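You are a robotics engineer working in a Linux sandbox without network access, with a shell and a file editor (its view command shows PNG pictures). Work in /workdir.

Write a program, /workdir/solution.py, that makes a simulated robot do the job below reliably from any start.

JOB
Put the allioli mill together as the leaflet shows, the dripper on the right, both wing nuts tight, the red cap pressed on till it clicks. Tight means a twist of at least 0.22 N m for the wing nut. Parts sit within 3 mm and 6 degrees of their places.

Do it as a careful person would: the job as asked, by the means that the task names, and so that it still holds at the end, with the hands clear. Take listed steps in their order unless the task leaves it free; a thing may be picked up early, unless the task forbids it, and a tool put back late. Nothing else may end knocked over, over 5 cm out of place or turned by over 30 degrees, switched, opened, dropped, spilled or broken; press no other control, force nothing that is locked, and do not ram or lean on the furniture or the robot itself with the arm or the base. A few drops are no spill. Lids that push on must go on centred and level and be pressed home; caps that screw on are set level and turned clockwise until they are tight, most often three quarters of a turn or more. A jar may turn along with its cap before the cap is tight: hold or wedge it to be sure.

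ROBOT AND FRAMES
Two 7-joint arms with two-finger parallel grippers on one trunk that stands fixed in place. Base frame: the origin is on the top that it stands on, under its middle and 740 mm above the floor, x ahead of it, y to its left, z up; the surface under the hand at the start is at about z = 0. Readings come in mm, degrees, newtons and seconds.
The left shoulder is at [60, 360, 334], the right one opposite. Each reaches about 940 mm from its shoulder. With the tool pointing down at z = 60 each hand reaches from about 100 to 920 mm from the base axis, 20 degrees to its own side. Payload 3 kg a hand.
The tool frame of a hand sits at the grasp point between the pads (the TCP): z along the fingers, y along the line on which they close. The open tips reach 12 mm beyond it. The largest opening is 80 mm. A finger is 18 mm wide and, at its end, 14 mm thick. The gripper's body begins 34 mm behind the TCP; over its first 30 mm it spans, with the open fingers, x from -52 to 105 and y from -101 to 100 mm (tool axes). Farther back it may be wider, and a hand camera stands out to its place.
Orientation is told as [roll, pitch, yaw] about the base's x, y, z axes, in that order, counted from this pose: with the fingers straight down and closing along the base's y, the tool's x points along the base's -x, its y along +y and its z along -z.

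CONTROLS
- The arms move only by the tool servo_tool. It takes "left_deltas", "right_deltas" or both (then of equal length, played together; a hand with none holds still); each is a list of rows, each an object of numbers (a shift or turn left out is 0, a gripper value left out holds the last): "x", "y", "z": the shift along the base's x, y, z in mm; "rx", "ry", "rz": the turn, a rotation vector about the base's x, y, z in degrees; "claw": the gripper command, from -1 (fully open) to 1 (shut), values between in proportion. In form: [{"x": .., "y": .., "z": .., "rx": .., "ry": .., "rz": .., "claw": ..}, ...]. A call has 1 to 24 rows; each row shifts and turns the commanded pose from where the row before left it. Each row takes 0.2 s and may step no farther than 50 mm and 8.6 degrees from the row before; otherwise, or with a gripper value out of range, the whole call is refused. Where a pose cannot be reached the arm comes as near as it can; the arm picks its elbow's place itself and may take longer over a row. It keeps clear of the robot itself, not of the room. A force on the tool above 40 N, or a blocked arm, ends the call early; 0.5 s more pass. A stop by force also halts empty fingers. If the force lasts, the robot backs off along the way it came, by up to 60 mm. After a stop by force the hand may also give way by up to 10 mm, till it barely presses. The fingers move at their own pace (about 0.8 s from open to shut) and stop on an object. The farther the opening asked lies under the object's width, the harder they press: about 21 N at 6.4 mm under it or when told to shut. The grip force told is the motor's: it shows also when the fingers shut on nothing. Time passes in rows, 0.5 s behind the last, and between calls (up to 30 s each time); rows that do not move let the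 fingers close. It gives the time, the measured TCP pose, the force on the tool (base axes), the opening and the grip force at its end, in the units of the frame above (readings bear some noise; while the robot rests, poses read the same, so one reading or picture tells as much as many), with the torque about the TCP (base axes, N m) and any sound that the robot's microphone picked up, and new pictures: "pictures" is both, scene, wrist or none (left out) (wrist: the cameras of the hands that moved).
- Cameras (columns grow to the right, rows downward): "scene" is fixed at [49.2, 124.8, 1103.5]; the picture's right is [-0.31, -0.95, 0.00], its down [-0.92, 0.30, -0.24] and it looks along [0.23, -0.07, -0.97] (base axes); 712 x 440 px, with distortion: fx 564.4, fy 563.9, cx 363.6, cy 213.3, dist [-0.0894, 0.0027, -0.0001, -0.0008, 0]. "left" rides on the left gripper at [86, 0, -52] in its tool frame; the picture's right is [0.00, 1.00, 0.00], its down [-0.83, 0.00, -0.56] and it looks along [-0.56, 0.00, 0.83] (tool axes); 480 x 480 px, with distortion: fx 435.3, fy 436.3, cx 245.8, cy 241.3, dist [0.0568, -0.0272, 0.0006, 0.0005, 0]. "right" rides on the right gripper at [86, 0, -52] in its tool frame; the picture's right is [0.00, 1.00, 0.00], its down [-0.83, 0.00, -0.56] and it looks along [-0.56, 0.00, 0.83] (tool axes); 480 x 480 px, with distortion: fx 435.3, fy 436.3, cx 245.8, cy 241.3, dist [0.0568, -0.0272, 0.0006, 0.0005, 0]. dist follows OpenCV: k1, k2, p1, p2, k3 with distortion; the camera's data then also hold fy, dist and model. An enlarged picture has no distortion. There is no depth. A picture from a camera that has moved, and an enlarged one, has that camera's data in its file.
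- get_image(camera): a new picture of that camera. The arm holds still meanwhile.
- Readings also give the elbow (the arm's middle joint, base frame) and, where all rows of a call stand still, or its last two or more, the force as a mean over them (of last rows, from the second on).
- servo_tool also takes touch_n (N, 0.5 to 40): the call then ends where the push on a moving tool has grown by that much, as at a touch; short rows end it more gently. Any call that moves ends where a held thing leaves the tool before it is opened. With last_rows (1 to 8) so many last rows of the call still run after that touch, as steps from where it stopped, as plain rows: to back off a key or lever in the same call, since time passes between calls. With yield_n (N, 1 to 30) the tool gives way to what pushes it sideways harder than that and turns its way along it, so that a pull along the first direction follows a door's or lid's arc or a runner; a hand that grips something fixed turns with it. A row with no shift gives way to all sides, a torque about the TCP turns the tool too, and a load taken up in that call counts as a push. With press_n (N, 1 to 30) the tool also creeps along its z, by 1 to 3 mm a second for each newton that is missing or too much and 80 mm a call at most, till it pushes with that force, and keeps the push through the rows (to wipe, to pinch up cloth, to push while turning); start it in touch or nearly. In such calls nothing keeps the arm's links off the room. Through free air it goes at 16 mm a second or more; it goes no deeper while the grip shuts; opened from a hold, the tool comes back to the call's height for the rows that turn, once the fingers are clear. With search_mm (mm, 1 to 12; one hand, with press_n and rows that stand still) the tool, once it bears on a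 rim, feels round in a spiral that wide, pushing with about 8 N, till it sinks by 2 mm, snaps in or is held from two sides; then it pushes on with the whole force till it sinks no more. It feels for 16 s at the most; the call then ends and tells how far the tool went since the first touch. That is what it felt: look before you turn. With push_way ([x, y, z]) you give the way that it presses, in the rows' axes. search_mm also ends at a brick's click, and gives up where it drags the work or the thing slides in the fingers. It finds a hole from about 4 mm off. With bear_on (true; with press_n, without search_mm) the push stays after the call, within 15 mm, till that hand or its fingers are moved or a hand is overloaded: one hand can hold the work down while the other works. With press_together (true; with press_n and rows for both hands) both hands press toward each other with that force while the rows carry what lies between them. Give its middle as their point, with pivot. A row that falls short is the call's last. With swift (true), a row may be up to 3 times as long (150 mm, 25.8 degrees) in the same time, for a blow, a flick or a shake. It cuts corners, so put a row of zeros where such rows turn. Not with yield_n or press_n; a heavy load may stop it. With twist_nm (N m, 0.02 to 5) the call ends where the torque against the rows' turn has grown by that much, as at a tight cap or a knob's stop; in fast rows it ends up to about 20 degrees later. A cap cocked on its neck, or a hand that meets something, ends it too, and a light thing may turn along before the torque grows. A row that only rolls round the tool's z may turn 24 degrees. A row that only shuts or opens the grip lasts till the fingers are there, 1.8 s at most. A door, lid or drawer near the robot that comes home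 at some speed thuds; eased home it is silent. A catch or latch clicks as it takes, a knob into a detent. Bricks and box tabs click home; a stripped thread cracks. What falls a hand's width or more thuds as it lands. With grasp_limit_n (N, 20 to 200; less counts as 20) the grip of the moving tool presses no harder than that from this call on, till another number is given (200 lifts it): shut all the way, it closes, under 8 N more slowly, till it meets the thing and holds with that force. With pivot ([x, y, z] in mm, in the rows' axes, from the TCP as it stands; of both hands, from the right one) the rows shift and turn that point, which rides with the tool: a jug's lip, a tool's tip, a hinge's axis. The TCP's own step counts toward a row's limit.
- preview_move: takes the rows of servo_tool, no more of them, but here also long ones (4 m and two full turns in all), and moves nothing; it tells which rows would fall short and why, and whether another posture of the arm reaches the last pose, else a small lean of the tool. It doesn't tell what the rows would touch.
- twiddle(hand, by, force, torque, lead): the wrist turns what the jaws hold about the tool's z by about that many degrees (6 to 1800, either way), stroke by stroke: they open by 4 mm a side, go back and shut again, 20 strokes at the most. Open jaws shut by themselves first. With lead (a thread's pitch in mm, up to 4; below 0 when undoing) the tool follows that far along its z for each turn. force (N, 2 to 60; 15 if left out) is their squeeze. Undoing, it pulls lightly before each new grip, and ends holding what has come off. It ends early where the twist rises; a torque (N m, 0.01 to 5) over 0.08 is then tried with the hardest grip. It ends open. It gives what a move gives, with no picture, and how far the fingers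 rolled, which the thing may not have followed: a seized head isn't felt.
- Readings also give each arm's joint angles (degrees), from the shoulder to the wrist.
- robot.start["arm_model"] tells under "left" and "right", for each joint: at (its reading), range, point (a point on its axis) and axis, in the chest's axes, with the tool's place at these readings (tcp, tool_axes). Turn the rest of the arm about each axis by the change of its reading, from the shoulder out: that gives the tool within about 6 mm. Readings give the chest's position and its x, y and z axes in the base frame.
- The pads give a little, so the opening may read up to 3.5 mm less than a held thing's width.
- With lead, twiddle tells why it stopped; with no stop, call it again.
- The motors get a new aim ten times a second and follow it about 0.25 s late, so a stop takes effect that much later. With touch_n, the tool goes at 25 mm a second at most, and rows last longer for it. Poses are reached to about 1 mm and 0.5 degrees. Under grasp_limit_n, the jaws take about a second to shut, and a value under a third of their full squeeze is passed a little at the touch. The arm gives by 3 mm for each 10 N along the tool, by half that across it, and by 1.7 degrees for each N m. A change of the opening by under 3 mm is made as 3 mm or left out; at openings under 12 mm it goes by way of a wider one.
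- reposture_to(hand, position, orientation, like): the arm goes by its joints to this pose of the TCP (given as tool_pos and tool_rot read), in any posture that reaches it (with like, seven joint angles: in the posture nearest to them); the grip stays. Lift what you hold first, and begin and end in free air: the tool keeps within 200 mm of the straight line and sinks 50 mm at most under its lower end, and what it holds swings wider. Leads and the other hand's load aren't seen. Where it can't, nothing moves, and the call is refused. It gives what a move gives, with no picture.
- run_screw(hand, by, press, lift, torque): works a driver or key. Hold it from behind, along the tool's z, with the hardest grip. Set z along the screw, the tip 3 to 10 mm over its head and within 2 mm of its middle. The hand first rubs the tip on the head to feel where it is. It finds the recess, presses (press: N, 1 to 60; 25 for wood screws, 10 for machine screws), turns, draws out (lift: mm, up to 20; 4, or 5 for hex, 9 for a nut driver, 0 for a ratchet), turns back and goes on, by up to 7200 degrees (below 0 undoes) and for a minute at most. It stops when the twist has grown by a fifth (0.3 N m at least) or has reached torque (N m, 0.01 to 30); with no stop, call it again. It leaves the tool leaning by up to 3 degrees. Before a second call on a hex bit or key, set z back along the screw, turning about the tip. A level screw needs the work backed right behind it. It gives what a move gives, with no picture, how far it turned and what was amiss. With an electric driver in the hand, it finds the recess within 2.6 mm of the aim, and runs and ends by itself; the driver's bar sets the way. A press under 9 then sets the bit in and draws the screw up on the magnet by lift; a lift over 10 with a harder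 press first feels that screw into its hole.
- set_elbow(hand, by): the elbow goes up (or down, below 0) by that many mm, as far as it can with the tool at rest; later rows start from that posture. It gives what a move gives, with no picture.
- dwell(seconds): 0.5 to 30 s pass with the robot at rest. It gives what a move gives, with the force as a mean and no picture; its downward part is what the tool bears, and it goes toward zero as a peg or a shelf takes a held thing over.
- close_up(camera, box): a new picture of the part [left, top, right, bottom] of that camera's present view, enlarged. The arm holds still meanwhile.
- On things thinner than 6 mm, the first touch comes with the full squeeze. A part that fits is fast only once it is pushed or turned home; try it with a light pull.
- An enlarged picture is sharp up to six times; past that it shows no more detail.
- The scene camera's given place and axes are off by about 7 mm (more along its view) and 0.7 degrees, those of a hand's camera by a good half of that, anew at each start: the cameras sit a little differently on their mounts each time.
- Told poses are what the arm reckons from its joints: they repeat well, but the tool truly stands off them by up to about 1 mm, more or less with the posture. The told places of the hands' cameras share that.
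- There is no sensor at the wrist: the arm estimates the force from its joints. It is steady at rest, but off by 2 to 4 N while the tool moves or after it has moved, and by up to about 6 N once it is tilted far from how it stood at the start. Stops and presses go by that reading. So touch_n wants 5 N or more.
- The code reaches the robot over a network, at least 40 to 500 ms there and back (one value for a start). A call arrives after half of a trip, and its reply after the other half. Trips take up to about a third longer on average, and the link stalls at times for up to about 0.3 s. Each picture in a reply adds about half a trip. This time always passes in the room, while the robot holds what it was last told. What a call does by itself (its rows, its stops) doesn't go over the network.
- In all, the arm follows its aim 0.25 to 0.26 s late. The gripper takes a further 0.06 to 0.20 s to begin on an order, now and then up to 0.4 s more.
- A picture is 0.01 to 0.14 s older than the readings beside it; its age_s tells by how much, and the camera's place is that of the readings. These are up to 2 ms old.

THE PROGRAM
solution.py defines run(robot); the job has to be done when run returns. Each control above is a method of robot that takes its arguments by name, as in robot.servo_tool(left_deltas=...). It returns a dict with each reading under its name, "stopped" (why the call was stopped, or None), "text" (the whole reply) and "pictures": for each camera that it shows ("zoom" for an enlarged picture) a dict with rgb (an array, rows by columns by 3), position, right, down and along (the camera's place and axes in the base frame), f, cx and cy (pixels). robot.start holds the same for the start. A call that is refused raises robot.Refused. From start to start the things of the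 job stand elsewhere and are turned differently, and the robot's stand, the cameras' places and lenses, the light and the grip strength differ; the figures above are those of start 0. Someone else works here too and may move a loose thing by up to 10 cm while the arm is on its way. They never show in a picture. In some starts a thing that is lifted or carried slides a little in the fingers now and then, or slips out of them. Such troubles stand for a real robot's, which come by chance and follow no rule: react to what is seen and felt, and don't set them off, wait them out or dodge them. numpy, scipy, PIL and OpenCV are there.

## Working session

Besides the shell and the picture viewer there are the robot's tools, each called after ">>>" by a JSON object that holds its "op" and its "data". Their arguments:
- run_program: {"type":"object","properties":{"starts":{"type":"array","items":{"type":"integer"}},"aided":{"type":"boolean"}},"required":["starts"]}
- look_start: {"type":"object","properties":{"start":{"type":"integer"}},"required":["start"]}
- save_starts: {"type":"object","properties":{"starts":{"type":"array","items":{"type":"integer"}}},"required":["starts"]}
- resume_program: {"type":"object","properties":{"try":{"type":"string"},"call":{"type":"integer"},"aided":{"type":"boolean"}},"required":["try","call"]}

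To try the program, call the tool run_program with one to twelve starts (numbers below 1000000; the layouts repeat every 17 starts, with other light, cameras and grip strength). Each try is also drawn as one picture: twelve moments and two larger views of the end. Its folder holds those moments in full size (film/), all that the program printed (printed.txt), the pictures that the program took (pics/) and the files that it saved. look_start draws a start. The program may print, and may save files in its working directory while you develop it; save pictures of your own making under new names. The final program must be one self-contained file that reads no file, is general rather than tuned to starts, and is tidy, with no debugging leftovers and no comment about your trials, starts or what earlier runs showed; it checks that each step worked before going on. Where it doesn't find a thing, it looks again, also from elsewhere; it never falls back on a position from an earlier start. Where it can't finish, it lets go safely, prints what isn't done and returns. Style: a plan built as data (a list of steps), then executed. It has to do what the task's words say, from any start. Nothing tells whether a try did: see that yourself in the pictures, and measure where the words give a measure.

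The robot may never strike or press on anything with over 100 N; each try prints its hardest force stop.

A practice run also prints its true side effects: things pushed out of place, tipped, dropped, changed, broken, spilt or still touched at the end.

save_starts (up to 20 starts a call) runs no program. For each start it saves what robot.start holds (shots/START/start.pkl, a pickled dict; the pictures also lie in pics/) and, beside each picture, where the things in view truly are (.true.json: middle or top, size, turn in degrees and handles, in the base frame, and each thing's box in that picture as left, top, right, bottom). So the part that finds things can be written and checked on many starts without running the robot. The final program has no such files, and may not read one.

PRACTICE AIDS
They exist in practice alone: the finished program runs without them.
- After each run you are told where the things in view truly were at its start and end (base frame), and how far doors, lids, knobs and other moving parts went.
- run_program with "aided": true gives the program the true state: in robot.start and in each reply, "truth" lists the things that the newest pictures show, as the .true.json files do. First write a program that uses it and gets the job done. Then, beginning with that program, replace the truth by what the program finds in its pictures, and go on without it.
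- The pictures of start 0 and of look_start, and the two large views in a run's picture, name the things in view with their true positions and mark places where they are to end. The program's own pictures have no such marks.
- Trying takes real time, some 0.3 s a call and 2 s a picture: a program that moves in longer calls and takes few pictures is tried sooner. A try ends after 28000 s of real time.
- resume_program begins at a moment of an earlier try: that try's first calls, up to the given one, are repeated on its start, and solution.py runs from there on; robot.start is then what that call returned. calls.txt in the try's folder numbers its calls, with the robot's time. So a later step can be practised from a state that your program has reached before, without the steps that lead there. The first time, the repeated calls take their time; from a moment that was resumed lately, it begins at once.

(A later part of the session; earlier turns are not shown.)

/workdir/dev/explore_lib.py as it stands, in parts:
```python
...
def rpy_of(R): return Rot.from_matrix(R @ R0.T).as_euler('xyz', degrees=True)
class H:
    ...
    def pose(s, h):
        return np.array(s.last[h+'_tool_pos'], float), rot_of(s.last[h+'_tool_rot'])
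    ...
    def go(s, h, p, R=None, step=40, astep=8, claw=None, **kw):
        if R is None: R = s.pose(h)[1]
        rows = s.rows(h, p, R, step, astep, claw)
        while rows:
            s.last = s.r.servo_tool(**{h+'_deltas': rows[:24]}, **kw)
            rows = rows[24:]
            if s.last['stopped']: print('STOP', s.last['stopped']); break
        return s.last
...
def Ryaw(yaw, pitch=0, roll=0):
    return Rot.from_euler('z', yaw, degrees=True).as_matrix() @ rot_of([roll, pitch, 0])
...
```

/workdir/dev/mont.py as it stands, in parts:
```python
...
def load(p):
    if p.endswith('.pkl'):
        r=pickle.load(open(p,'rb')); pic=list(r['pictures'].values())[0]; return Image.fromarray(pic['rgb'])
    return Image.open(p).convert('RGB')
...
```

View /tmp/m1.png

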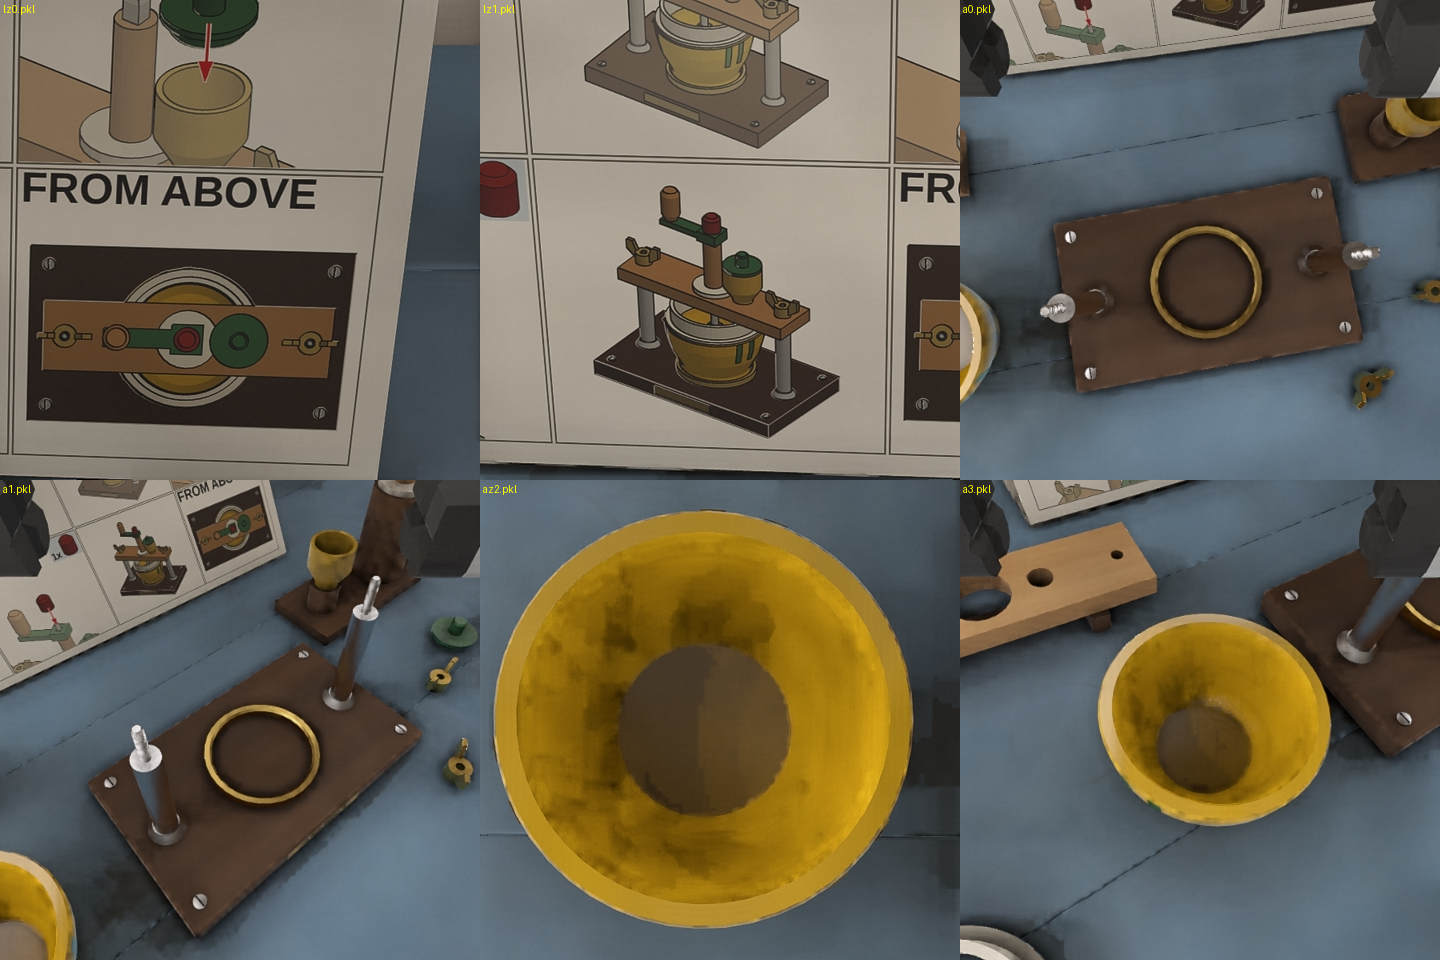

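View /tmp/m.png

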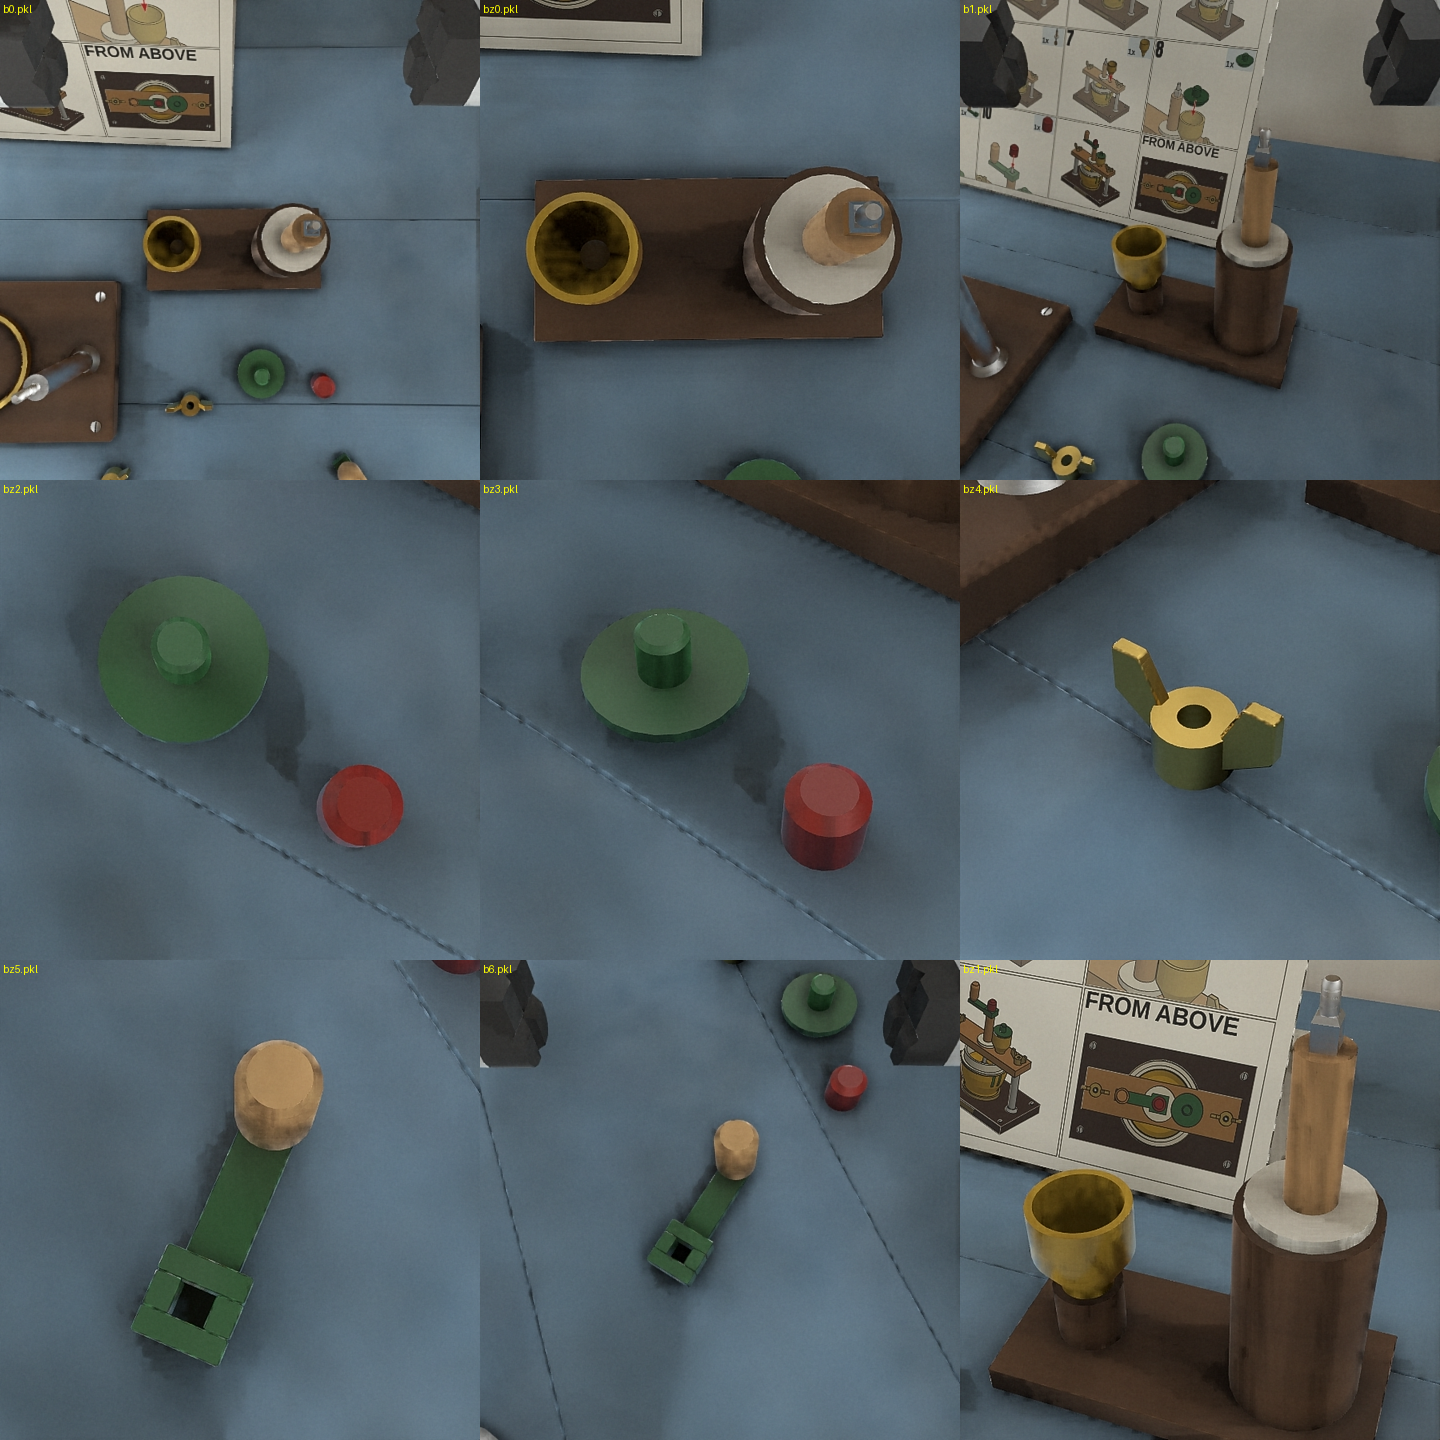

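```bash
cd /workdir && python3 -c "
import json,pickle,numpy as np
from collections import defaultdict
D=defaultdict(list)
for i in range(17):
    t=json.load(open(f'/workdir/shots/{i}/pics/000_scene.true.json'))
    for th in t['things']: D[th['name']].append((i,th['centre'][0],th['centre'][1],th['yaw']))
for k,v in D.items():
    a=np.array(v); 
    dl=np.hypot(a[:,1]-60,a[:,2]-360); dr=np.hypot(a[:,1]-60,a[:,2]+360)
    print(k,len(v),'x',a[:,1].min(),a[:,1].max(),'y',a[:,2].min(),a[:,2].max(),'yaw',a[:,3].min(),a[:,3].max())
    print('    near',sorted(np.minimum(dl,dr).astype(int).tolist()))
for i in range(17):
    s=pickle.load(open(f'/workdir/shots/{i}/start.pkl','rb'))
    print(i,s['left_tool_pos'],s['left_tool_rot'],s['right_tool_pos'],s['right_tool_rot'],s['left_joint angles'], s['pictures']['left']['f'],s['pictures']['left']['rgb'].shape)
"

```

```text
small yellow mortar 16 x 189.0 325.0 y 169.0 315.0 yaw -114.0 -60.0
    near [208, 210, 213, 235, 238, 238, 240, 242, 242, 274, 280, 282, 292, 295, 302, 313]
splash ring 16 x 211.0 424.0 y 306.0 465.0 yaw -127.0 -57.0
    near [163, 179, 185, 192, 202, 205, 209, 217, 233, 253, 266, 270, 272, 294, 325, 364]
mill bridge 17 x 375.0 532.0 y 192.0 369.0 yaw -101.0 -56.0
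    near [357, 363, 365, 370, 371, 379, 389, 389, 395, 402, 408, 410, 412, 431, 449, 462, 488]
amber oil dripper 17 x 392.0 499.0 y -278.0 -64.0 yaw -118.0 -61.0
    near [360, 366, 376, 376, 378, 397, 399, 409, 426, 427, 431, 431, 433, 444, 447, 457, 472]
dripper lid 17 x 211.0 335.0 y -295.0 -132.0 yaw -121.0 -56.0
    near [239, 251, 252, 257, 257, 263, 270, 271, 272, 281, 282, 282, 282, 315, 321, 327, 336]
beater 17 x 393.0 498.0 y -363.0 -149.0 yaw -118.0 -61.0
    near [343, 347, 348, 351, 364, 365, 366, 368, 370, 376, 387, 389, 394, 399, 427, 439, 440]
green crank 17 x 185.0 420.0 y -401.0 -200.0 yaw -143.0 -89.0
    near [156, 165, 171, 184, 192, 203, 210, 220, 255, 263, 268, 277, 301, 310, 333, 354, 361]
wing nut 32 x 132.0 451.0 y -227.0 35.0 yaw -139.0 -37.0
    near [233, 234, 237, 241, 244, 247, 252, 252, 253, 255, 258, 259, 268, 274, 284, 284, 288, 296, 299, 305, 328, 333, 334, 338, 338, 350, 378, 414, 418, 449, 463, 469]
red hub cap 17 x 139.0 382.0 y -357.0 -167.0 yaw -127.0 -56.0
    near [120, 121, 132, 168, 183, 187, 242, 264, 274, 279, 281, 289, 300, 304, 314, 325, 352]
allioli mill leaflet 17 x 573.0 626.0 y -108.0 171.0 yaw -95.0 -82.0
    near [571, 588, 589, 600, 600, 607, 608, 611, 613, 620, 628, 629, 637, 641, 644, 646, 663]
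bridge rest 16 x 375.0 532.0 y 192.0 369.0 yaw -101.0 -56.0
    near [357, 363, 365, 370, 371, 379, 389, 389, 402, 408, 410, 412, 431, 449, 462, 488]
beater holder 17 x 393.0 498.0 y -323.0 -109.0 yaw -118.0 -61.0
    near [348, 355, 359, 360, 367, 379, 384, 385, 396, 398, 407, 410, 413, 417, 424, 445, 452]
0 [519.9, 434.2, 402.0] [0.0, 0.1, 0.0] [611.9, -133.5, 388.1] [0.0, 0.0, 0.1] [-7.6, -16.6, -1.4, 126.2, -0.5, 70.4, -8.7] 435.3 (480, 480, 3)
1 [501.3, 125.7, 319.2] [0.0, 0.0, 0.0] [459.8, -385.2, 376.0] [0.0, 0.0, 0.0] [5.3, -7.9, 22.0, 129.0, 3.5, 58.3, 25.3] 435.3 (480, 480, 3)
2 [580.1, 107.6, 361.1] [0.0, 0.0, 0.1] [476.1, -268.6, 299.2] [0.0, 0.0, 0.2] [21.3, 4.1, 4.7, 109.1, -0.4, 66.8, 26.2] 435.3 (480, 480, 3)
3 [519.4, 115.5, 344.9] [0.0, -0.1, 0.0] [596.4, -324.3, 359.2] [0.0, 0.0, 0.0] [20.8, -5.2, 7.0, 122.7, 0.7, 62.4, 27.5] 435.3 (480, 480, 3)
4 [518.3, 63.9, 350.4] [-0.1, -0.1, 0.2] [479.1, -288.6, 332.4] [0.0, 0.1, 0.0] [24.8, -1.2, 8.0, 117.2, 0.2, 63.8, 32.8] 435.3 (480, 480, 3)
5 [513.7, 132.3, 365.0] [0.0, -0.1, 0.0] [446.9, -294.2, 346.8] [0.0, 0.0, 0.0] [21.2, -8.3, 5.3, 123.1, 0.8, 65.0, 26.0] 435.3 (480, 480, 3)
6 [528.1, 103.9, 379.5] [0.0, -0.1, 0.1] [522.6, -391.1, 373.6] [0.0, -0.1, 0.0] [21.4, -4.3, 7.1, 116.5, 0.6, 67.7, 28.3] 435.3 (480, 480, 3)
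7 [570.0, 178.8, 335.3] [0.0, 0.0, 0.0] [521.3, -394.6, 308.8] [0.0, 0.0, 0.1] [14.6, -1.2, 4.9, 119.4, 0.1, 61.7, 19.5] 435.3 (480, 480, 3)
8 [535.9, 105.7, 399.8] [0.0, 0.1, 0.1] [458.0, -328.0, 382.9] [0.0, 0.0, 0.0] [21.4, -3.7, 6.6, 112.7, 0.5, 71.0, 27.8] 435.3 (480, 480, 3)
9 [593.4, 157.3, 379.7] [0.0, 0.0, 0.0] [513.0, -263.5, 375.3] [0.1, 0.0, -0.1] [16.4, 2.2, 4.4, 108.8, -0.2, 69.1, 20.9] 435.3 (480, 480, 3)
10 [555.7, 185.8, 372.4] [0.0, 0.0, 0.0] [555.1, -230.7, 327.4] [0.0, 0.0, 0.2] [14.6, -5.5, 4.7, 118.8, 0.5, 66.6, 19.0] 435.3 (480, 480, 3)
11 [573.7, 299.9, 338.4] [0.0, -0.1, 0.0] [546.1, -148.8, 372.5] [0.0, 0.0, 0.0] [4.2, -5.4, 2.4, 124.0, 0.3, 61.4, 6.5] 435.3 (480, 480, 3)
12 [549.4, 156.4, 339.8] [0.0, 0.0, 0.1] [419.4, -296.6, 384.5] [0.0, 0.0, 0.0] [16.8, -3.3, 5.7, 121.3, 0.4, 62.0, 22.4] 435.3 (480, 480, 3)
13 [662.5, 189.6, 365.1] [0.0, 0.0, 0.1] [488.1, -279.6, 316.6] [0.0, 0.0, 0.1] [11.2, 12.6, 5.1, 97.3, -1.2, 70.2, 16.6] 435.3 (480, 480, 3)
14 [552.3, 89.9, 352.0] [0.0, 0.0, 0.0] [553.4, -315.8, 386.2] [0.0, 0.0, 0.0] [22.7, 1.5, 6.1, 113.6, -0.2, 64.9, 28.8] 435.3 (480, 480, 3)
15 [501.2, 182.5, 379.6] [0.0, 0.0, 0.1] [637.3, -286.1, 301.4] [0.1, 0.0, 0.0] [13.5, -14.4, 7.8, 127.2, 2.1, 67.0, 20.3] 435.3 (480, 480, 3)
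16 [554.2, 80.2, 338.5] [0.0, 0.0, 0.1] [451.3, -271.9, 330.6] [0.0, 0.0, 0.0] [22.6, 3.2, 7.0, 113.6, -0.4, 63.1, 29.9] 435.3 (480, 480, 3)
```

```bash
cd /workdir && cat > dev/kin.py <<'EOF'
import numpy as np
from scipy.spatial.transform import Rotation as Rot
def rodr(a, t):
    K = np.array([[0,-a[2],a[1]],[a[2],0,-a[0]],[-a[1],a[0],0]])
    return np.eye(3)+np.sin(t)*K+(1-np.cos(t))*K@K
class Kin:
    def __init__(s, start, hand):
        m = start['arm_model'][hand]
        C = np.array(start['chest axes'],float).T; c = np.array(start['chest position'],float)
        s.at = np.array(m['at']); s.lim = np.array(m['range'])
        s.pt = np.array(m['point'])@C.T+c; s.ax = np.array(m['axis'])@C.T
        s.ax /= np.linalg.norm(s.ax,axis=1)[:,None]
        s.tcp = C@np.array(m['tcp'])+c; s.R = C@np.array(m['tool_axes']).T
    def fk(s, q):
        R = np.eye(3); t = np.zeros(3); P=[]; A=[]
        for i in range(7):
            P.append(R@s.pt[i]+t); A.append(R@s.ax[i])
            Q = rodr(s.ax[i], np.radians(q[i]-s.at[i]))
            t = t + R@(s.pt[i]-Q@s.pt[i]); R = R@Q
        return R@s.tcp+t, R@s.R, np.array(P), np.array(A)
    def jac(s,q):
        p,R,P,A = s.fk(q)
        return p,R,np.vstack([np.cross(A,p-P).T/300., A.T])
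    def ik(s, p, R, q, margin=3, iters=60, center=0.0):
        q=np.array(q,float); lo=s.lim[:,0]+margin; hi=s.lim[:,1]-margin
        for _ in range(iters):
            p1,R1,J=s.jac(q)
            e=np.r_[(p-p1)/300., Rot.from_matrix(R@R1.T).as_rotvec()]
            if np.linalg.norm(e)<1e-4: return q,True
            free=np.ones(7,bool)
            for k in range(4):
                Jf=J*free
                dq=np.degrees(Jf.T@np.linalg.solve(Jf@Jf.T+1e-4*np.eye(6),e))
                dq*=min(1,15/max(1e-9,abs(dq).max()))
                bad=((q<=lo)&(dq<0))|((q>=hi)&(dq>0))
                if not (bad&free).any(): break
                free&=~bad
            q=np.clip(q+dq,lo,hi)
        return q,False
EOF
cat > /tmp/t.py <<'EOF'
import sys; sys.path.insert(0,'/workdir/dev')
from kin import *; from explore_lib import *
s=pickle.load(open('/workdir/shots/0/start.pkl','rb'))
KL=Kin(s,'left'); KR=Kin(s,'right')
p,R,P,A=KL.fk([21.3, -53.8, 27.7, 172.7, 26.1, 59.2, -15.2]); print(p,rpy_of(R))
p,R,P,A=KR.fk([-5.4, -98.7, 91.4, 173.9, 78.3, 105.3, -71.2]); print(p,rpy_of(R)); print(P.round())
p,R,P,A=KR.fk([0,0,0,0,0,0,0]); print(p,rpy_of(R)); print(P.round(1),A.round(2))
p,R,P,A=KL.fk([0,0,0,0,0,0,0]); print(p,rpy_of(R)); print(P.round(1),A.round(2))
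rng=np.random.default_rng(0)
for r in [120,150,180,210,240,270,300]:
  for z in [10,60,130,200]:
    sols=[]
    for k in range(25):
        q0=np.array([0,-30,0,150,0,60,0])+rng.normal(size=7)*[50,30,60,10,50,30,50]
        q,ok=KR.ik(np.array([60+r,-360,z]),Ryaw(0),np.clip(q0,KR.lim[:,0]+3,KR.lim[:,1]-3))
        if ok: sols.append(q)
    if sols:
        sols=np.array(sols); b=sols[np.argmin(abs(sols[:,4]))]
        print(r,z,len(sols),b.round(), 'elbow',KR.fk(b)[2][3].round())
    else: print(r,z,'none')
EOF
python3 /tmp/t.py
```

```text
[251.4875324  171.01087899 249.19297987] [ -0.14709293  -1.2119915  -40.10640953]
[ 198.88922847 -214.07060719  128.485872  ] [ 1.62864274 15.22061106 69.29747384]
[[  60. -360.  334.]
 [  60. -360.  334.]
 [-251. -331.  286.]
 [-243. -249.  284.]
 [ 136. -161.  338.]
 [ 136. -161.  338.]
 [ 211. -191.  225.]]
[ -27.88840905 -359.99313615 1241.24313796] [-1.79999964e+02 -1.28964682e-03 -1.79978709e+02]
[[  60.1 -360.   334.2]
 [  60.1 -360.   334.2]
 [  60.2 -360.   650.3]
 [ 142.6 -360.   650.3]
 [  60.1 -360.  1034.2]
 [  60.1 -360.  1034.2]
 [ -27.9 -360.  1141.2]] [[ 0.  0.  1.]
 [-0.  1.  0.]
 [-0. -0.  1.]
 [-0.  1. -0.]
 [ 0. -0.  1.]
 [-0.  1. -0.]
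 [ 0.  0.  1.]]
[ -28.26547492  359.93124956 1241.14450536] [ 1.79997123e+02  4.64947645e-03 -1.79970577e+02]
[[  59.9  360.   334.2]
 [  59.9  360.   334.2]
 [  59.9  360.   650.2]
 [ 142.4  360.1  650.2]
 [  59.8  360.  1034.1]
 [  59.8  360.  1034.1]
 [ -28.2  360.  1141.1]] [[ 0.  0. -1.]
 [-0.  1.  0.]
 [ 0.  0. -1.]
 [-0.  1. -0.]
 [ 0.  0. -1.]
 [-0.  1.  0.]
 [ 0.  0. -1.]]
120 10 3 [  27.   18.  -10.  171.  160.   10. -143.] elbow [ 224. -293.  609.]
120 60 none
120 130 none
120 200 none
150 10 23 [ 127.  -20. -155.  171. -138.   12.  109.] elbow [ 195. -482.  605.]
150 60 2 [ -16.    5.   32.  171.  149.   -5. -133.] elbow [ 166. -345.  643.]
150 130 none
150 200 none
180 10 22 [ 106.  -25. -140.  171. -123.   19.   88.] elbow [ 164. -527.  595.]
180 60 11 [  34.    8.  -55.  171. -125.   -8.  105.] elbow [ 172. -366.  641.]
180 130 1 [ 129.   11. -137.  165. -161.  -24. -206.] elbow [ 103. -323.  656.]
180 200 none
210 10 24 [  87.  -37. -125.  170. -113.   32.   72.] elbow [ 117. -591.  559.]
210 60 12 [  55.   18.  -74.  171. -102.  -18.   84.] elbow [ 194. -306.  627.]
210 130 none
210 200 none
240 10 24 [ 101.  -31. -131.  166. -106.   24.   74.] elbow [ 162. -554.  577.]
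240 60 1 [ -20.   15.   29.  155.  150.  -14. -143.] elbow [ 215. -373.  622.]
240 130 1 [ -99.   -8.   93.  154. -161.  -26. -203.] elbow [ 149. -324.  646.]
240 200 none
270 10 22 [ 12.  20. -22. 171. -38. -12.  29.] elbow [ 241. -352.  606.]
270 60 22 [  93.  -12. -113.  171.  -69.   12.   48.] elbow [ 141. -454.  637.]
270 130 1 [  59.   10.  -65.  149. -160.  -28. -203.] elbow [ 171. -322.  639.]
270 200 24 [ 54. -75. -67. 171. -65.  79.  46.] elbow [ -53. -646.  446.]
300 10 23 [ -1.  18.   1. 169.   4.  -7.  -3.] elbow [ 238. -359.  608.]
300 60 23 [-40.   5.  31. 171. -30.   5.  21.] elbow [ 163. -391.  643.]
300 130 22 [-47. -26.  61. 171.  48.  31. -32.] elbow [  42. -235.  635.]
300 200 22 [ 24. -36. -31. 171. -26.  44.  18.] elbow [ -39. -451.  632.]
```

```bash
cd /workdir && cat dev/explore_lib.py > solution.py; cat >> solution.py <<'EOF'
def st(tag, r, hand):
    print(tag, r['t'], r[hand+'_tool_pos'], r[hand+'_tool_rot'], r[hand+'_joint angles'], r[hand+'_ft_force'], r['stopped'])
def run(robot):
    h = H(robot)
    r=h.go('left', [450, 434, 402]); st('a',r,'left')
    r=h.go('right', [400, -560, 420], Ryaw(-30)); st('a',r,'right')
    r=h.go('left', [380, 100, 300]); st('a',r,'left')
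    for d in [0.2,0.2,0.2,0.5,0.5,-0.2,-0.2,-0.5,-1,2,-2,0,0]:
        h.last=robot.servo_tool(left_deltas=[{'x':d,'y':d,'z':d}]); st('step %.1f'%d,h.last,'left')
    r=h.go('left', [280, -100, 250], Ryaw(-60)); st('a',r,'left')
    p0,R0_=h.pose('left')
    for tgt in [(139,-268),(176,-326),(188,-327),(242,-388),(280,-377),(145,-67),(132,35),(185,-400)]:
        for yaw in [-150,-90,-60,-30,0,60]:
            rv=Rot.from_matrix(Ryaw(yaw)@R0_.T).as_rotvec(degrees=True)
            rows=[dict(x=tgt[0]-p0[0],y=tgt[1]-p0[1],z=-150,rx=rv[0],ry=rv[1],rz=rv[2]),dict(z=-90)]
            r=robot.preview_move(left_deltas=[{k:float(v) for k,v in a.items()} for a in rows])
            print(tgt,yaw,r['text'].replace('\n',' | ')[:330])
    print(r.keys())
EOF
```

```text
(no output)
```

>>> {"op": "run_program", "data": {"starts": [0]}}

```text
start 0: the program ran to its end; ended at 25 s after 65 calls; force stops 0; side effects: none; picture: runs/004_start0/film.png
truly, at the start (base frame, mm): small yellow mortar middle [292.0, 303.0, 31.0], turned -114.0 degrees; splash ring middle [233.0, 465.0, 13.0], turned -101.0 degrees; mill bridge middle [431.0, 369.0, 21.0], turned -94.0 degrees; amber oil dripper middle [392.0, -64.0, 47.0], turned -89.0 degrees; dripper lid middle [287.0, -132.0, 12.0], turned -102.0 degrees; beater middle [393.0, -149.0, 97.0], turned -89.0 degrees; green crank middle [190.0, -218.0, 20.0], turned -143.0 degrees; wing nut middle [262.0, -73.0, 11.0], turned -87.0 degrees; wing nut middle [201.0, -9.0, 11.0], turned -55.0 degrees; red hub cap middle [277.0, -184.0, 9.0], turned -87.0 degrees; allioli mill leaflet middle [588.0, 101.0, 133.0], turned -92.0 degrees; bridge rest middle [431.0, 369.0, 7.0], turned -94.0 degrees; beater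 holder middle [393.0, -109.0, 49.0], turned -89.0 degrees
truly, at the end (base frame, mm): mill bridge middle [431.0, 369.0, 21.0], turned -94.0 degrees; green crank middle [190.0, -218.0, 20.0], turned -143.0 degrees; wing nut middle [262.0, -73.0, 11.0], turned -87.0 degrees; beater holder middle [393.0, -109.0, 49.0], turned -89.0 degrees; allioli mill leaflet middle [588.0, 101.0, 133.0], turned -92.0 degrees
 would meet the other arm; short by 45.0 mm and 18.0 degrees; another posture of the arm reaches the last pose)
(145, -67) -150 every row is in reach
(145, -67) -90 every row is in reach
(145, -67) -60 every row is in reach
(145, -67) -30 every row is in reach
(145, -67) 0 every row is in reach
(145, -67) 60 every row is in reach
(132, 35) -150 every row is in reach
(132, 35) -90 left hand would fall short: row 2 (row 2: the arm would meet the robot's body; short by 6.0 mm and 0.0 degrees; no clear posture reaches the last pose from here; it does with the tool turned by [0.0, 15.0, 0.0] degrees about the base axes)
(132, 35) -60 left hand would fall short: row 2 (row 2: the arm would meet the robot's body; short by 6.0 mm and 0.0 degrees; no clear posture reaches the last pose from here; it does with the tool turned by [-7.0, 13.0, 0.0] degrees about the base axes)
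(132, 35) -30 every row is in reach
(132, 35) 0 left hand would fall short: row 2 (row 2: the arm would meet the robot's body; short by 14.0 mm and 0.0 degrees; no clear posture reaches the last pose from here; it does with the tool turned by [-15.0, 0.0, 0.0] degrees about the base axes)
(132, 35) 60 left hand would fall short: row 2 (row 2: the arm would meet the robot's body; short by 55.0 mm and 0.0 degrees; another posture of the arm reaches the last pose)
(185, -400) -150 left hand would fall short: row 1, 2 (row 1: the arm would meet the other arm; short by 116.0 mm and 30.0 degrees; no clear posture reaches the last pose from here)
(185, -400) -90 left hand would fall short: row 1, 2 (row 1: the arm would meet the other arm; short by 135.0 mm and 12.0 degrees; no clear posture reaches the last pose from here)
(185, -400) -60 left hand would fall short: row 1, 2 (row 1: the arm would meet the other arm; short by 137.0 mm and 0.0 degrees; no clear posture reaches the last pose from here)
(185, -400) -30 left hand would fall short: row 1, 2 (row 1: the arm would meet the other arm; short by 124.0 mm and 11.0 degrees; no clear posture reaches the last pose from here)
(185, -400) 0 left hand would fall short: row 1, 2 (row 1: the arm would meet the other arm; short by 143.0 mm and 24.0 degrees; no clear posture reaches the last pose from here)
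(185, -400) 60 left hand would fall short: row 1, 2 (row 1: the arm would meet the other arm; short by 133.0 mm and 46.0 degrees; no clear posture reaches the last pose from here)
dict_keys(['stopped', 'text', 'left hand would fall short', 'pictures'])
```

```bash
cd /workdir && head -47 runs/004_start0/printed.txt | sed 's/left hand would fall short://; s/degrees/d/g; s/no clear posture reaches the last pose from here/NOPOST/; s/about the base axes//; s/the arm would meet//' | cut -c1-190
```

```text
a 1.0 [449.8, 433.3, 401.4] [0.1, -0.2, 0.0] [-8.1, -29.3, -2.1, 137.5, -1.1, 71.6, -9.6] [1.2, 0.9, -1.8] None
a 4.8 [400.1, -560.9, 420.3] [-0.1, 0.2, -29.9] [-7.0, -31.7, -19.2, 134.8, -10.4, 75.9, 8.9] [-1.2, 0.0, -0.4] None
a 7.3 [379.5, 100.9, 301.0] [0.2, 0.1, 0.1] [9.0, -24.6, 28.9, 145.8, 13.8, 56.9, 28.1] [0.7, 0.4, -1.8] None
step 0.2 8.1 [380.1, 100.7, 301.0] [0.1, 0.0, 0.1] [9.0, -24.4, 28.9, 145.7, 13.8, 56.8, 28.1] [0.4, 0.6, -2.1] None
step 0.2 8.9 [380.1, 100.7, 301.0] [0.1, 0.0, 0.1] [9.0, -24.4, 28.9, 145.7, 13.8, 56.8, 28.1] [0.4, 0.7, -2.0] None
step 0.2 9.8 [380.5, 101.5, 301.9] [0.1, 0.0, 0.1] [9.0, -24.6, 28.8, 145.7, 13.8, 57.0, 28.0] [-0.1, 0.7, -2.6] None
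step 0.5 10.6 [380.5, 101.4, 301.9] [0.1, 0.0, 0.1] [9.0, -24.5, 28.8, 145.7, 13.8, 57.0, 28.0] [-0.1, 0.7, -2.6] None
step 0.5 11.4 [381.9, 102.5, 302.9] [0.1, 0.0, 0.1] [8.9, -24.5, 28.7, 145.5, 13.7, 57.1, 27.8] [-0.6, 0.9, -2.3] None
step -0.2 12.2 [381.8, 102.5, 302.9] [0.1, 0.0, 0.1] [8.9, -24.5, 28.7, 145.5, 13.7, 57.1, 27.9] [-0.6, 1.0, -2.2] None
step -0.2 13.0 [381.8, 102.5, 302.9] [0.1, 0.0, 0.1] [8.9, -24.5, 28.7, 145.5, 13.7, 57.1, 27.9] [-0.6, 0.9, -2.2] None
step -0.5 13.8 [381.3, 101.3, 301.7] [0.1, 0.0, 0.0] [8.9, -24.3, 28.8, 145.5, 13.7, 56.9, 28.0] [0.4, 1.2, -1.1] None
step -1.0 14.6 [380.1, 100.7, 300.6] [0.1, 0.0, 0.0] [9.0, -24.4, 28.9, 145.7, 13.8, 56.8, 28.1] [0.0, 0.7, -1.4] None
step 2.0 15.4 [381.9, 102.5, 303.0] [0.1, 0.0, 0.1] [8.9, -24.5, 28.6, 145.5, 13.7, 57.1, 27.9] [0.4, 0.0, -1.8] None
step -2.0 16.2 [379.4, 100.5, 301.0] [0.1, 0.0, 0.0] [9.1, -24.5, 28.9, 145.8, 13.8, 56.8, 28.1] [0.6, 0.8, -0.1] None
step 0.0 17.0 [379.8, 100.8, 300.7] [0.1, 0.0, 0.1] [9.1, -24.5, 28.9, 145.8, 13.8, 56.8, 28.1] [0.4, 1.1, -0.2] None
step 0.0 17.8 [379.8, 100.8, 300.7] [0.1, 0.0, 0.1] [9.1, -24.5, 28.9, 145.8, 13.8, 56.8, 28.1] [0.4, 1.1, -0.2] None
a 20.0 [279.8, -100.8, 250.4] [0.0, 0.2, -60.0] [22.7, -0.4, 41.7, 131.8, 0.4, 48.7, 4.3] [0.6, 1.6, -1.2] None
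(139, -268) -150  row 1, 2 (row 1:  the other arm; short by 52.0 mm and 17.0 d; NOPOST)
(139, -268) -90  row 1, 2 (row 1:  the other arm; short by 52.0 mm and 6.0 d; NOPOST)
(139, -268) -60  row 1, 2 (row 1:  the other arm; short by 55.0 mm and 0.0 d; NOPOST)
(139, -268) -30  row 1, 2 (row 1:  the other arm; short by 58.0 mm and 7.0 d; NOPOST)
(139, -268) 0  row 1, 2 (row 1:  the other arm; short by 53.0 mm and 12.0 d; NOPOST)
(139, -268) 60  row 1, 2 (row 1:  the other arm; short by 58.0 mm and 26.0 d; NOPOST)
(176, -326) -150  row 1, 2 (row 1:  the other arm; short by 44.0 mm and 13.0 d; NOPOST)
(176, -326) -90  row 1, 2 (row 1:  the other arm; short by 72.0 mm and 8.0 d; NOPOST)
(176, -326) -60  row 1, 2 (row 1:  the other arm; short by 75.0 mm and 0.0 d; NOPOST)
(176, -326) -30  row 1, 2 (row 1:  the other arm; short by 78.0 mm and 8.0 d; NOPOST)
(176, -326) 0  row 1, 2 (row 1:  the other arm; short by 82.0 mm and 17.0 d; NOPOST)
(176, -326) 60  row 1, 2 (row 1:  the other arm; short by 86.0 mm and 35.0 d; NOPOST)
(188, -327) -150  row 1, 2 (row 1:  the other arm; short by 35.0 mm and 11.0 d; NOPOST; it does with the tool turned by [-15.0, 26.0, 0.0] d )
(188, -327) -90  row 1, 2 (row 1:  the other arm; short by 64.0 mm and 7.0 d; NOPOST)
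(188, -327) -60  row 1, 2 (row 1:  the other arm; short by 69.0 mm and 0.0 d; NOPOST)
(188, -327) -30  row 1, 2 (row 1:  the other arm; short by 72.0 mm and 7.0 d; NOPOST)
(188, -327) 0  row 1, 2 (row 1:  the other arm; short by 61.0 mm and 13.0 d; NOPOST)
(188, -327) 60  row 1, 2 (row 1:  the other arm; short by 81.0 mm and 34.0 d; NOPOST)
(242, -388) -150  row 1 (row 1:  the other arm; short by 30.0 mm and 8.0 d; another posture of the arm reaches the last pose)
(242, -388) -90  row 1, 2 (row 1:  the other arm; short by 57.0 mm and 5.0 d; NOPOST; it does with the tool turned by [-21.0, 21.0, 0.0] d )
(242, -388) -60  row 1 (row 1:  the other arm; short by 58.0 mm and 0.0 d; another posture of the arm reaches the last pose)
(242, -388) -30  row 1, 2 (row 1:  the other arm; short by 70.0 mm and 6.0 d; NOPOST; it does with the tool turned by [-26.0, 15.0, 0.0] d )
(242, -388) 0  row 1, 2 (row 1:  the other arm; short by 70.0 mm and 13.0 d; NOPOST; it does with the tool turned by [-21.0, 21.0, 0.0] d )
(242, -388) 60  row 1, 2 (row 1:  the other arm; short by 85.0 mm and 32.0 d; NOPOST; it does with the tool turned by [-26.0, 15.0, 0.0] d )
(280, -377) -150 every row is in reach
(280, -377) -90 every row is in reach
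(280, -377) -60 every row is in reach
(280, -377) -30 every row is in reach
(280, -377) 0 every row is in reach
(280, -377) 60  row 1, 2 (row 1:  the other arm; short by 45.0 mm and 18.0 d; another posture of the arm reaches the last pose)
```

```bash
cd /workdir && cat dev/explore_lib.py > solution.py; cat >> solution.py <<'EOF'
import re
def st(tag, r, hand):
    print(tag, r['t'], r[hand+'_tool_pos'], r[hand+'_tool_rot'], r[hand+'_joint angles'], r[hand+'_ft_force'], r['stopped'])
def run(robot):
    h = H(robot)
    r=h.go('right', [400, -330, 400]); st('a',r,'right')
    r=h.go('right', [380, -330, 200], Ryaw(0,30)); st('a',r,'right')
    p0,R0_=h.pose('right')
    for phi in [0,45]:
     for rel in [-45,0,45]:
      print('phi',phi,'rel',rel)
      for rr in [120,135,150,170,190,210,240,270]:
        out=[]
        for th in [0,15,30,45,55]:
            c,s=np.cos(np.radians(phi)),np.sin(np.radians(phi))
            R=Ryaw(phi+rel,th)
            rv=Rot.from_matrix(R@R0_.T).as_rotvec(degrees=True)
            a=np.array([60+310*c,-360+310*s,70]); b=np.array([60+rr*c,-360+rr*s,50]); 
            d=a-p0; e=b-a
            rows=[dict(x=d[0],y=d[1],z=d[2],rx=rv[0],ry=rv[1],rz=rv[2]),dict(x=e[0],y=e[1],z=e[2]),dict(z=-40)]
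            t=robot.preview_move(right_deltas=[{k:float(v) for k,v in a.items()} for a in rows])['text']
            if 'every row' in t: out.append('OK')
            else:
                m=re.search(r'short: row ([\d, ]+) \(row \d: (.*?); short by ([\d.]+)',t)
                out.append('%s:%s:%d%s'%(m.group(1).replace(', ',''),m.group(2).replace('the arm would meet ','')[:12],float(m.group(3)),'*' if 'another posture' in t else ''))
        print('  ',rr,' | '.join(out))
EOF
```

```text
(no output)
```

>>> {"op": "run_program", "data": {"starts": [0], "aided": true}}

```text
start 0: the program ran to its end; ended at 27 s after 242 calls; force stops 0; side effects: none; picture: runs/005_start0/film.png
truly, at the start (base frame, mm): small yellow mortar middle [292.0, 303.0, 31.0], turned -114.0 degrees; splash ring middle [233.0, 465.0, 13.0], turned -101.0 degrees; mill bridge middle [431.0, 369.0, 21.0], turned -94.0 degrees; amber oil dripper middle [392.0, -64.0, 47.0], turned -89.0 degrees; dripper lid middle [287.0, -132.0, 12.0], turned -102.0 degrees; beater middle [393.0, -149.0, 97.0], turned -89.0 degrees; green crank middle [190.0, -218.0, 20.0], turned -143.0 degrees; wing nut middle [262.0, -73.0, 11.0], turned -87.0 degrees; wing nut middle [201.0, -9.0, 11.0], turned -55.0 degrees; red hub cap middle [277.0, -184.0, 9.0], turned -87.0 degrees; allioli mill leaflet middle [588.0, 101.0, 133.0], turned -92.0 degrees; bridge rest middle [431.0, 369.0, 7.0], turned -94.0 degrees; beater holder middle [393.0, -109.0, 49.0], turned -89.0 degrees
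truly, at the end (base frame, mm): small yellow mortar middle [292.0, 303.0, 31.0], turned -114.0 degrees; splash ring middle [233.0, 465.0, 13.0], turned -101.0 degrees; mill bridge middle [431.0, 369.0, 21.0], turned -94.0 degrees; amber oil dripper middle [392.0, -64.0, 47.0], turned -89.0 degrees; dripper lid middle [287.0, -132.0, 12.0], turned -102.0 degrees; beater middle [393.0, -149.0, 97.0], turned -89.0 degrees; green crank middle [190.0, -218.0, 20.0], turned -143.0 degrees; wing nut middle [262.0, -73.0, 11.0], turned -87.0 degrees; wing nut middle [201.0, -9.0, 11.0], turned -55.0 degrees; red hub cap middle [277.0, -184.0, 9.0], turned -87.0 degrees; beater holder middle [393.0, -109.0, 49.0], turned -89.0 degrees; bridge rest middle [431.0, 369.0, 7.0], turned -94.0 degrees
 | 23:joint 4 at i:45 | 3:the robot's :37 | OK
   150 23:joint 4 at i:90 | 23:joint 4 at i:47 | 23:joint 4 at i:30 | OK | OK
   170 23:joint 4 at i:68 | 23:the robot's :27 | OK | OK | OK
   190 23:joint 4 at i:46 | 2:the robot's :4* | OK | OK | OK
   210 23:joint 4 at i:22 | OK | OK | OK | OK
   240 OK | OK | OK | OK | OK
   270 OK | OK | OK | OK | OK
phi 0 rel 45
   120 23:joint 4 at i:121 | 23:joint 4 at i:93 | 23:joint 2, 4 a:34 | 23:the robot's :30 | 23:the robot's :30
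   135 23:joint 4 at i:105 | 23:joint 4 at i:76 | 23:the robot's :32 | 23:the robot's :15* | 23:the robot's :15*
   150 23:joint 4 at i:90 | 23:joint 4 at i:61 | 23:joint 4 at i:10* | OK | OK
   170 2:joint 4 at i:68* | 23:the robot's :40* | OK | OK | OK
   190 2:joint 4 at i:46* | 2:joint 4 at i:18* | OK | OK | OK
   210 2:joint 4 at i:22* | OK | OK | OK | OK
   240 OK | OK | OK | OK | OK
   270 OK | OK | OK | OK | OK
phi 45 rel -45
   120 23:joint 4 at i:121 | 23:joint 4 at i:90 | 23:joint 4 at i:34 | 23:the robot's :31 | 23:the robot's :31
   135 23:joint 4 at i:105 | 23:joint 4 at i:74 | 23:joint 4 at i:20 | 23:the robot's :15 | 23:the robot's :15*
   150 23:joint 4 at i:89 | 23:joint 4 at i:58 | 2:joint 4 at i:6* | OK | OK
   170 23:joint 4 at i:68 | 23:joint 4 at i:36* | OK | OK | OK
   190 2:joint 4 at i:46* | 2:joint 4 at i:17* | OK | OK | OK
   210 2:joint 4 at i:22* | OK | OK | OK | OK
   240 OK | OK | OK | OK | OK
   270 OK | OK | OK | OK | OK
phi 45 rel 0
   120 23:joint 4 at i:121 | 23:joint 4 at i:79 | 23:joint 4 at i:61 | 23:the robot's :9 | OK
   135 23:joint 4 at i:105 | 23:joint 4 at i:62 | 23:joint 4 at i:45 | 3:the robot's :40 | OK
   150 23:joint 4 at i:90 | 23:joint 4 at i:47 | 23:joint 4 at i:30 | OK | OK
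   170 23:joint 4 at i:68 | 23:joint 4 at i:23 | OK | OK | OK
   190 23:joint 4 at i:46 | 23:the robot's :4 | OK | OK | OK
   210 23:joint 4 at i:22 | OK | OK | OK | OK
   240 OK | OK | OK | OK | OK
   270 OK | OK | OK | OK | OK
phi 45 rel 45
   120 23:joint 4 at i:121 | 23:joint 4 at i:90 | 23:joint 2, 4 a:34 | 23:the robot's :31 | 23:the robot's :31
   135 23:joint 4 at i:105 | 23:joint 4 at i:74 | 23:joint 4 at i:20 | 23:the robot's :15 | 23:the robot's :17*
   150 23:joint 4 at i:90 | 23:joint 4 at i:58 | 2:joint 4 at i:7* | OK | OK
   170 2:joint 4 at i:68* | 23:joint 4 at i:36* | OK | OK | OK
   190 2:joint 4 at i:46* | 2:joint 4 at i:17* | OK | OK | OK
   210 2:joint 4 at i:22* | OK | OK | OK | OK
   240 OK | OK | OK | OK | OK
   270 OK | OK | OK | OK | OK
```

```bash
cd /workdir && cat runs/005_start0/printed.txt
```

```text
a 2.4 [399.6, -330.9, 399.7] [0.1, 0.0, 0.0] [10.2, -40.0, -4.3, 145.3, -2.8, 74.6, 7.6] [-1.2, 0.4, 0.0] None
a 4.2 [380.3, -330.1, 200.0] [0.0, 30.2, 0.1] [10.9, -8.5, -6.7, 147.4, 1.3, 71.2, 3.7] [-1.7, 1.5, -0.9] None
phi 0 rel -45
   120 23:joint 4 at i:121 | 23:joint 4 at i:90 | 23:joint 4 at i:34 | 23:the robot's :25 | 23:the robot's :25
   135 23:joint 4 at i:105 | 23:joint 4 at i:73 | 23:joint 4 at i:20 | 23:the robot's :11* | 23:the robot's :11*
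   150 23:joint 4 at i:90 | 23:joint 4 at i:58 | 2:joint 4 at i:5* | OK | OK
   170 23:joint 4 at i:68 | 23:joint 4 at i:36* | OK | OK | OK
   190 2:joint 4 at i:46* | 2:joint 4 at i:16* | OK | OK | OK
   210 2:joint 4 at i:22* | OK | OK | OK | OK
   240 OK | OK | OK | OK | OK
   270 OK | OK | OK | OK | OK
phi 0 rel 0
   120 23:joint 4 at i:121 | 23:joint 4 at i:78 | 23:joint 4 at i:61 | 23:the robot's :7 | OK
   135 23:joint 4 at i:105 | 23:joint 4 at i:62 | 23:joint 4 at i:45 | 3:the robot's :37 | OK
   150 23:joint 4 at i:90 | 23:joint 4 at i:47 | 23:joint 4 at i:30 | OK | OK
   170 23:joint 4 at i:68 | 23:the robot's :27 | OK | OK | OK
   190 23:joint 4 at i:46 | 2:the robot's :4* | OK | OK | OK
   210 23:joint 4 at i:22 | OK | OK | OK | OK
   240 OK | OK | OK | OK | OK
   270 OK | OK | OK | OK | OK
phi 0 rel 45
   120 23:joint 4 at i:121 | 23:joint 4 at i:93 | 23:joint 2, 4 a:34 | 23:the robot's :30 | 23:the robot's :30
   135 23:joint 4 at i:105 | 23:joint 4 at i:76 | 23:the robot's :32 | 23:the robot's :15* | 23:the robot's :15*
   150 23:joint 4 at i:90 | 23:joint 4 at i:61 | 23:joint 4 at i:10* | OK | OK
   170 2:joint 4 at i:68* | 23:the robot's :40* | OK | OK | OK
   190 2:joint 4 at i:46* | 2:joint 4 at i:18* | OK | OK | OK
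   210 2:joint 4 at i:22* | OK | OK | OK | OK
   240 OK | OK | OK | OK | OK
   270 OK | OK | OK | OK | OK
phi 45 rel -45
   120 23:joint 4 at i:121 | 23:joint 4 at i:90 | 23:joint 4 at i:34 | 23:the robot's :31 | 23:the robot's :31
   135 23:joint 4 at i:105 | 23:joint 4 at i:74 | 23:joint 4 at i:20 | 23:the robot's :15 | 23:the robot's :15*
   150 23:joint 4 at i:89 | 23:joint 4 at i:58 | 2:joint 4 at i:6* | OK | OK
   170 23:joint 4 at i:68 | 23:joint 4 at i:36* | OK | OK | OK
   190 2:joint 4 at i:46* | 2:joint 4 at i:17* | OK | OK | OK
   210 2:joint 4 at i:22* | OK | OK | OK | OK
   240 OK | OK | OK | OK | OK
   270 OK | OK | OK | OK | OK
phi 45 rel 0
   120 23:joint 4 at i:121 | 23:joint 4 at i:79 | 23:joint 4 at i:61 | 23:the robot's :9 | OK
   135 23:joint 4 at i:105 | 23:joint 4 at i:62 | 23:joint 4 at i:45 | 3:the robot's :40 | OK
   150 23:joint 4 at i:90 | 23:joint 4 at i:47 | 23:joint 4 at i:30 | OK | OK
   170 23:joint 4 at i:68 | 23:joint 4 at i:23 | OK | OK | OK
   190 23:joint 4 at i:46 | 23:the robot's :4 | OK | OK | OK
   210 23:joint 4 at i:22 | OK | OK | OK | OK
   240 OK | OK | OK | OK | OK
   270 OK | OK | OK | OK | OK
phi 45 rel 45
   120 23:joint 4 at i:121 | 23:joint 4 at i:90 | 23:joint 2, 4 a:34 | 23:the robot's :31 | 23:the robot's :31
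   135 23:joint 4 at i:105 | 23:joint 4 at i:74 | 23:joint 4 at i:20 | 23:the robot's :15 | 23:the robot's :17*
   150 23:joint 4 at i:90 | 23:joint 4 at i:58 | 2:joint 4 at i:7* | OK | OK
   170 2:joint 4 at i:68* | 23:joint 4 at i:36* | OK | OK | OK
   190 2:joint 4 at i:46* | 2:joint 4 at i:17* | OK | OK | OK
   210 2:joint 4 at i:22* | OK | OK | OK | OK
   240 OK | OK | OK | OK | OK
   270 OK | OK | OK | OK | OK
```

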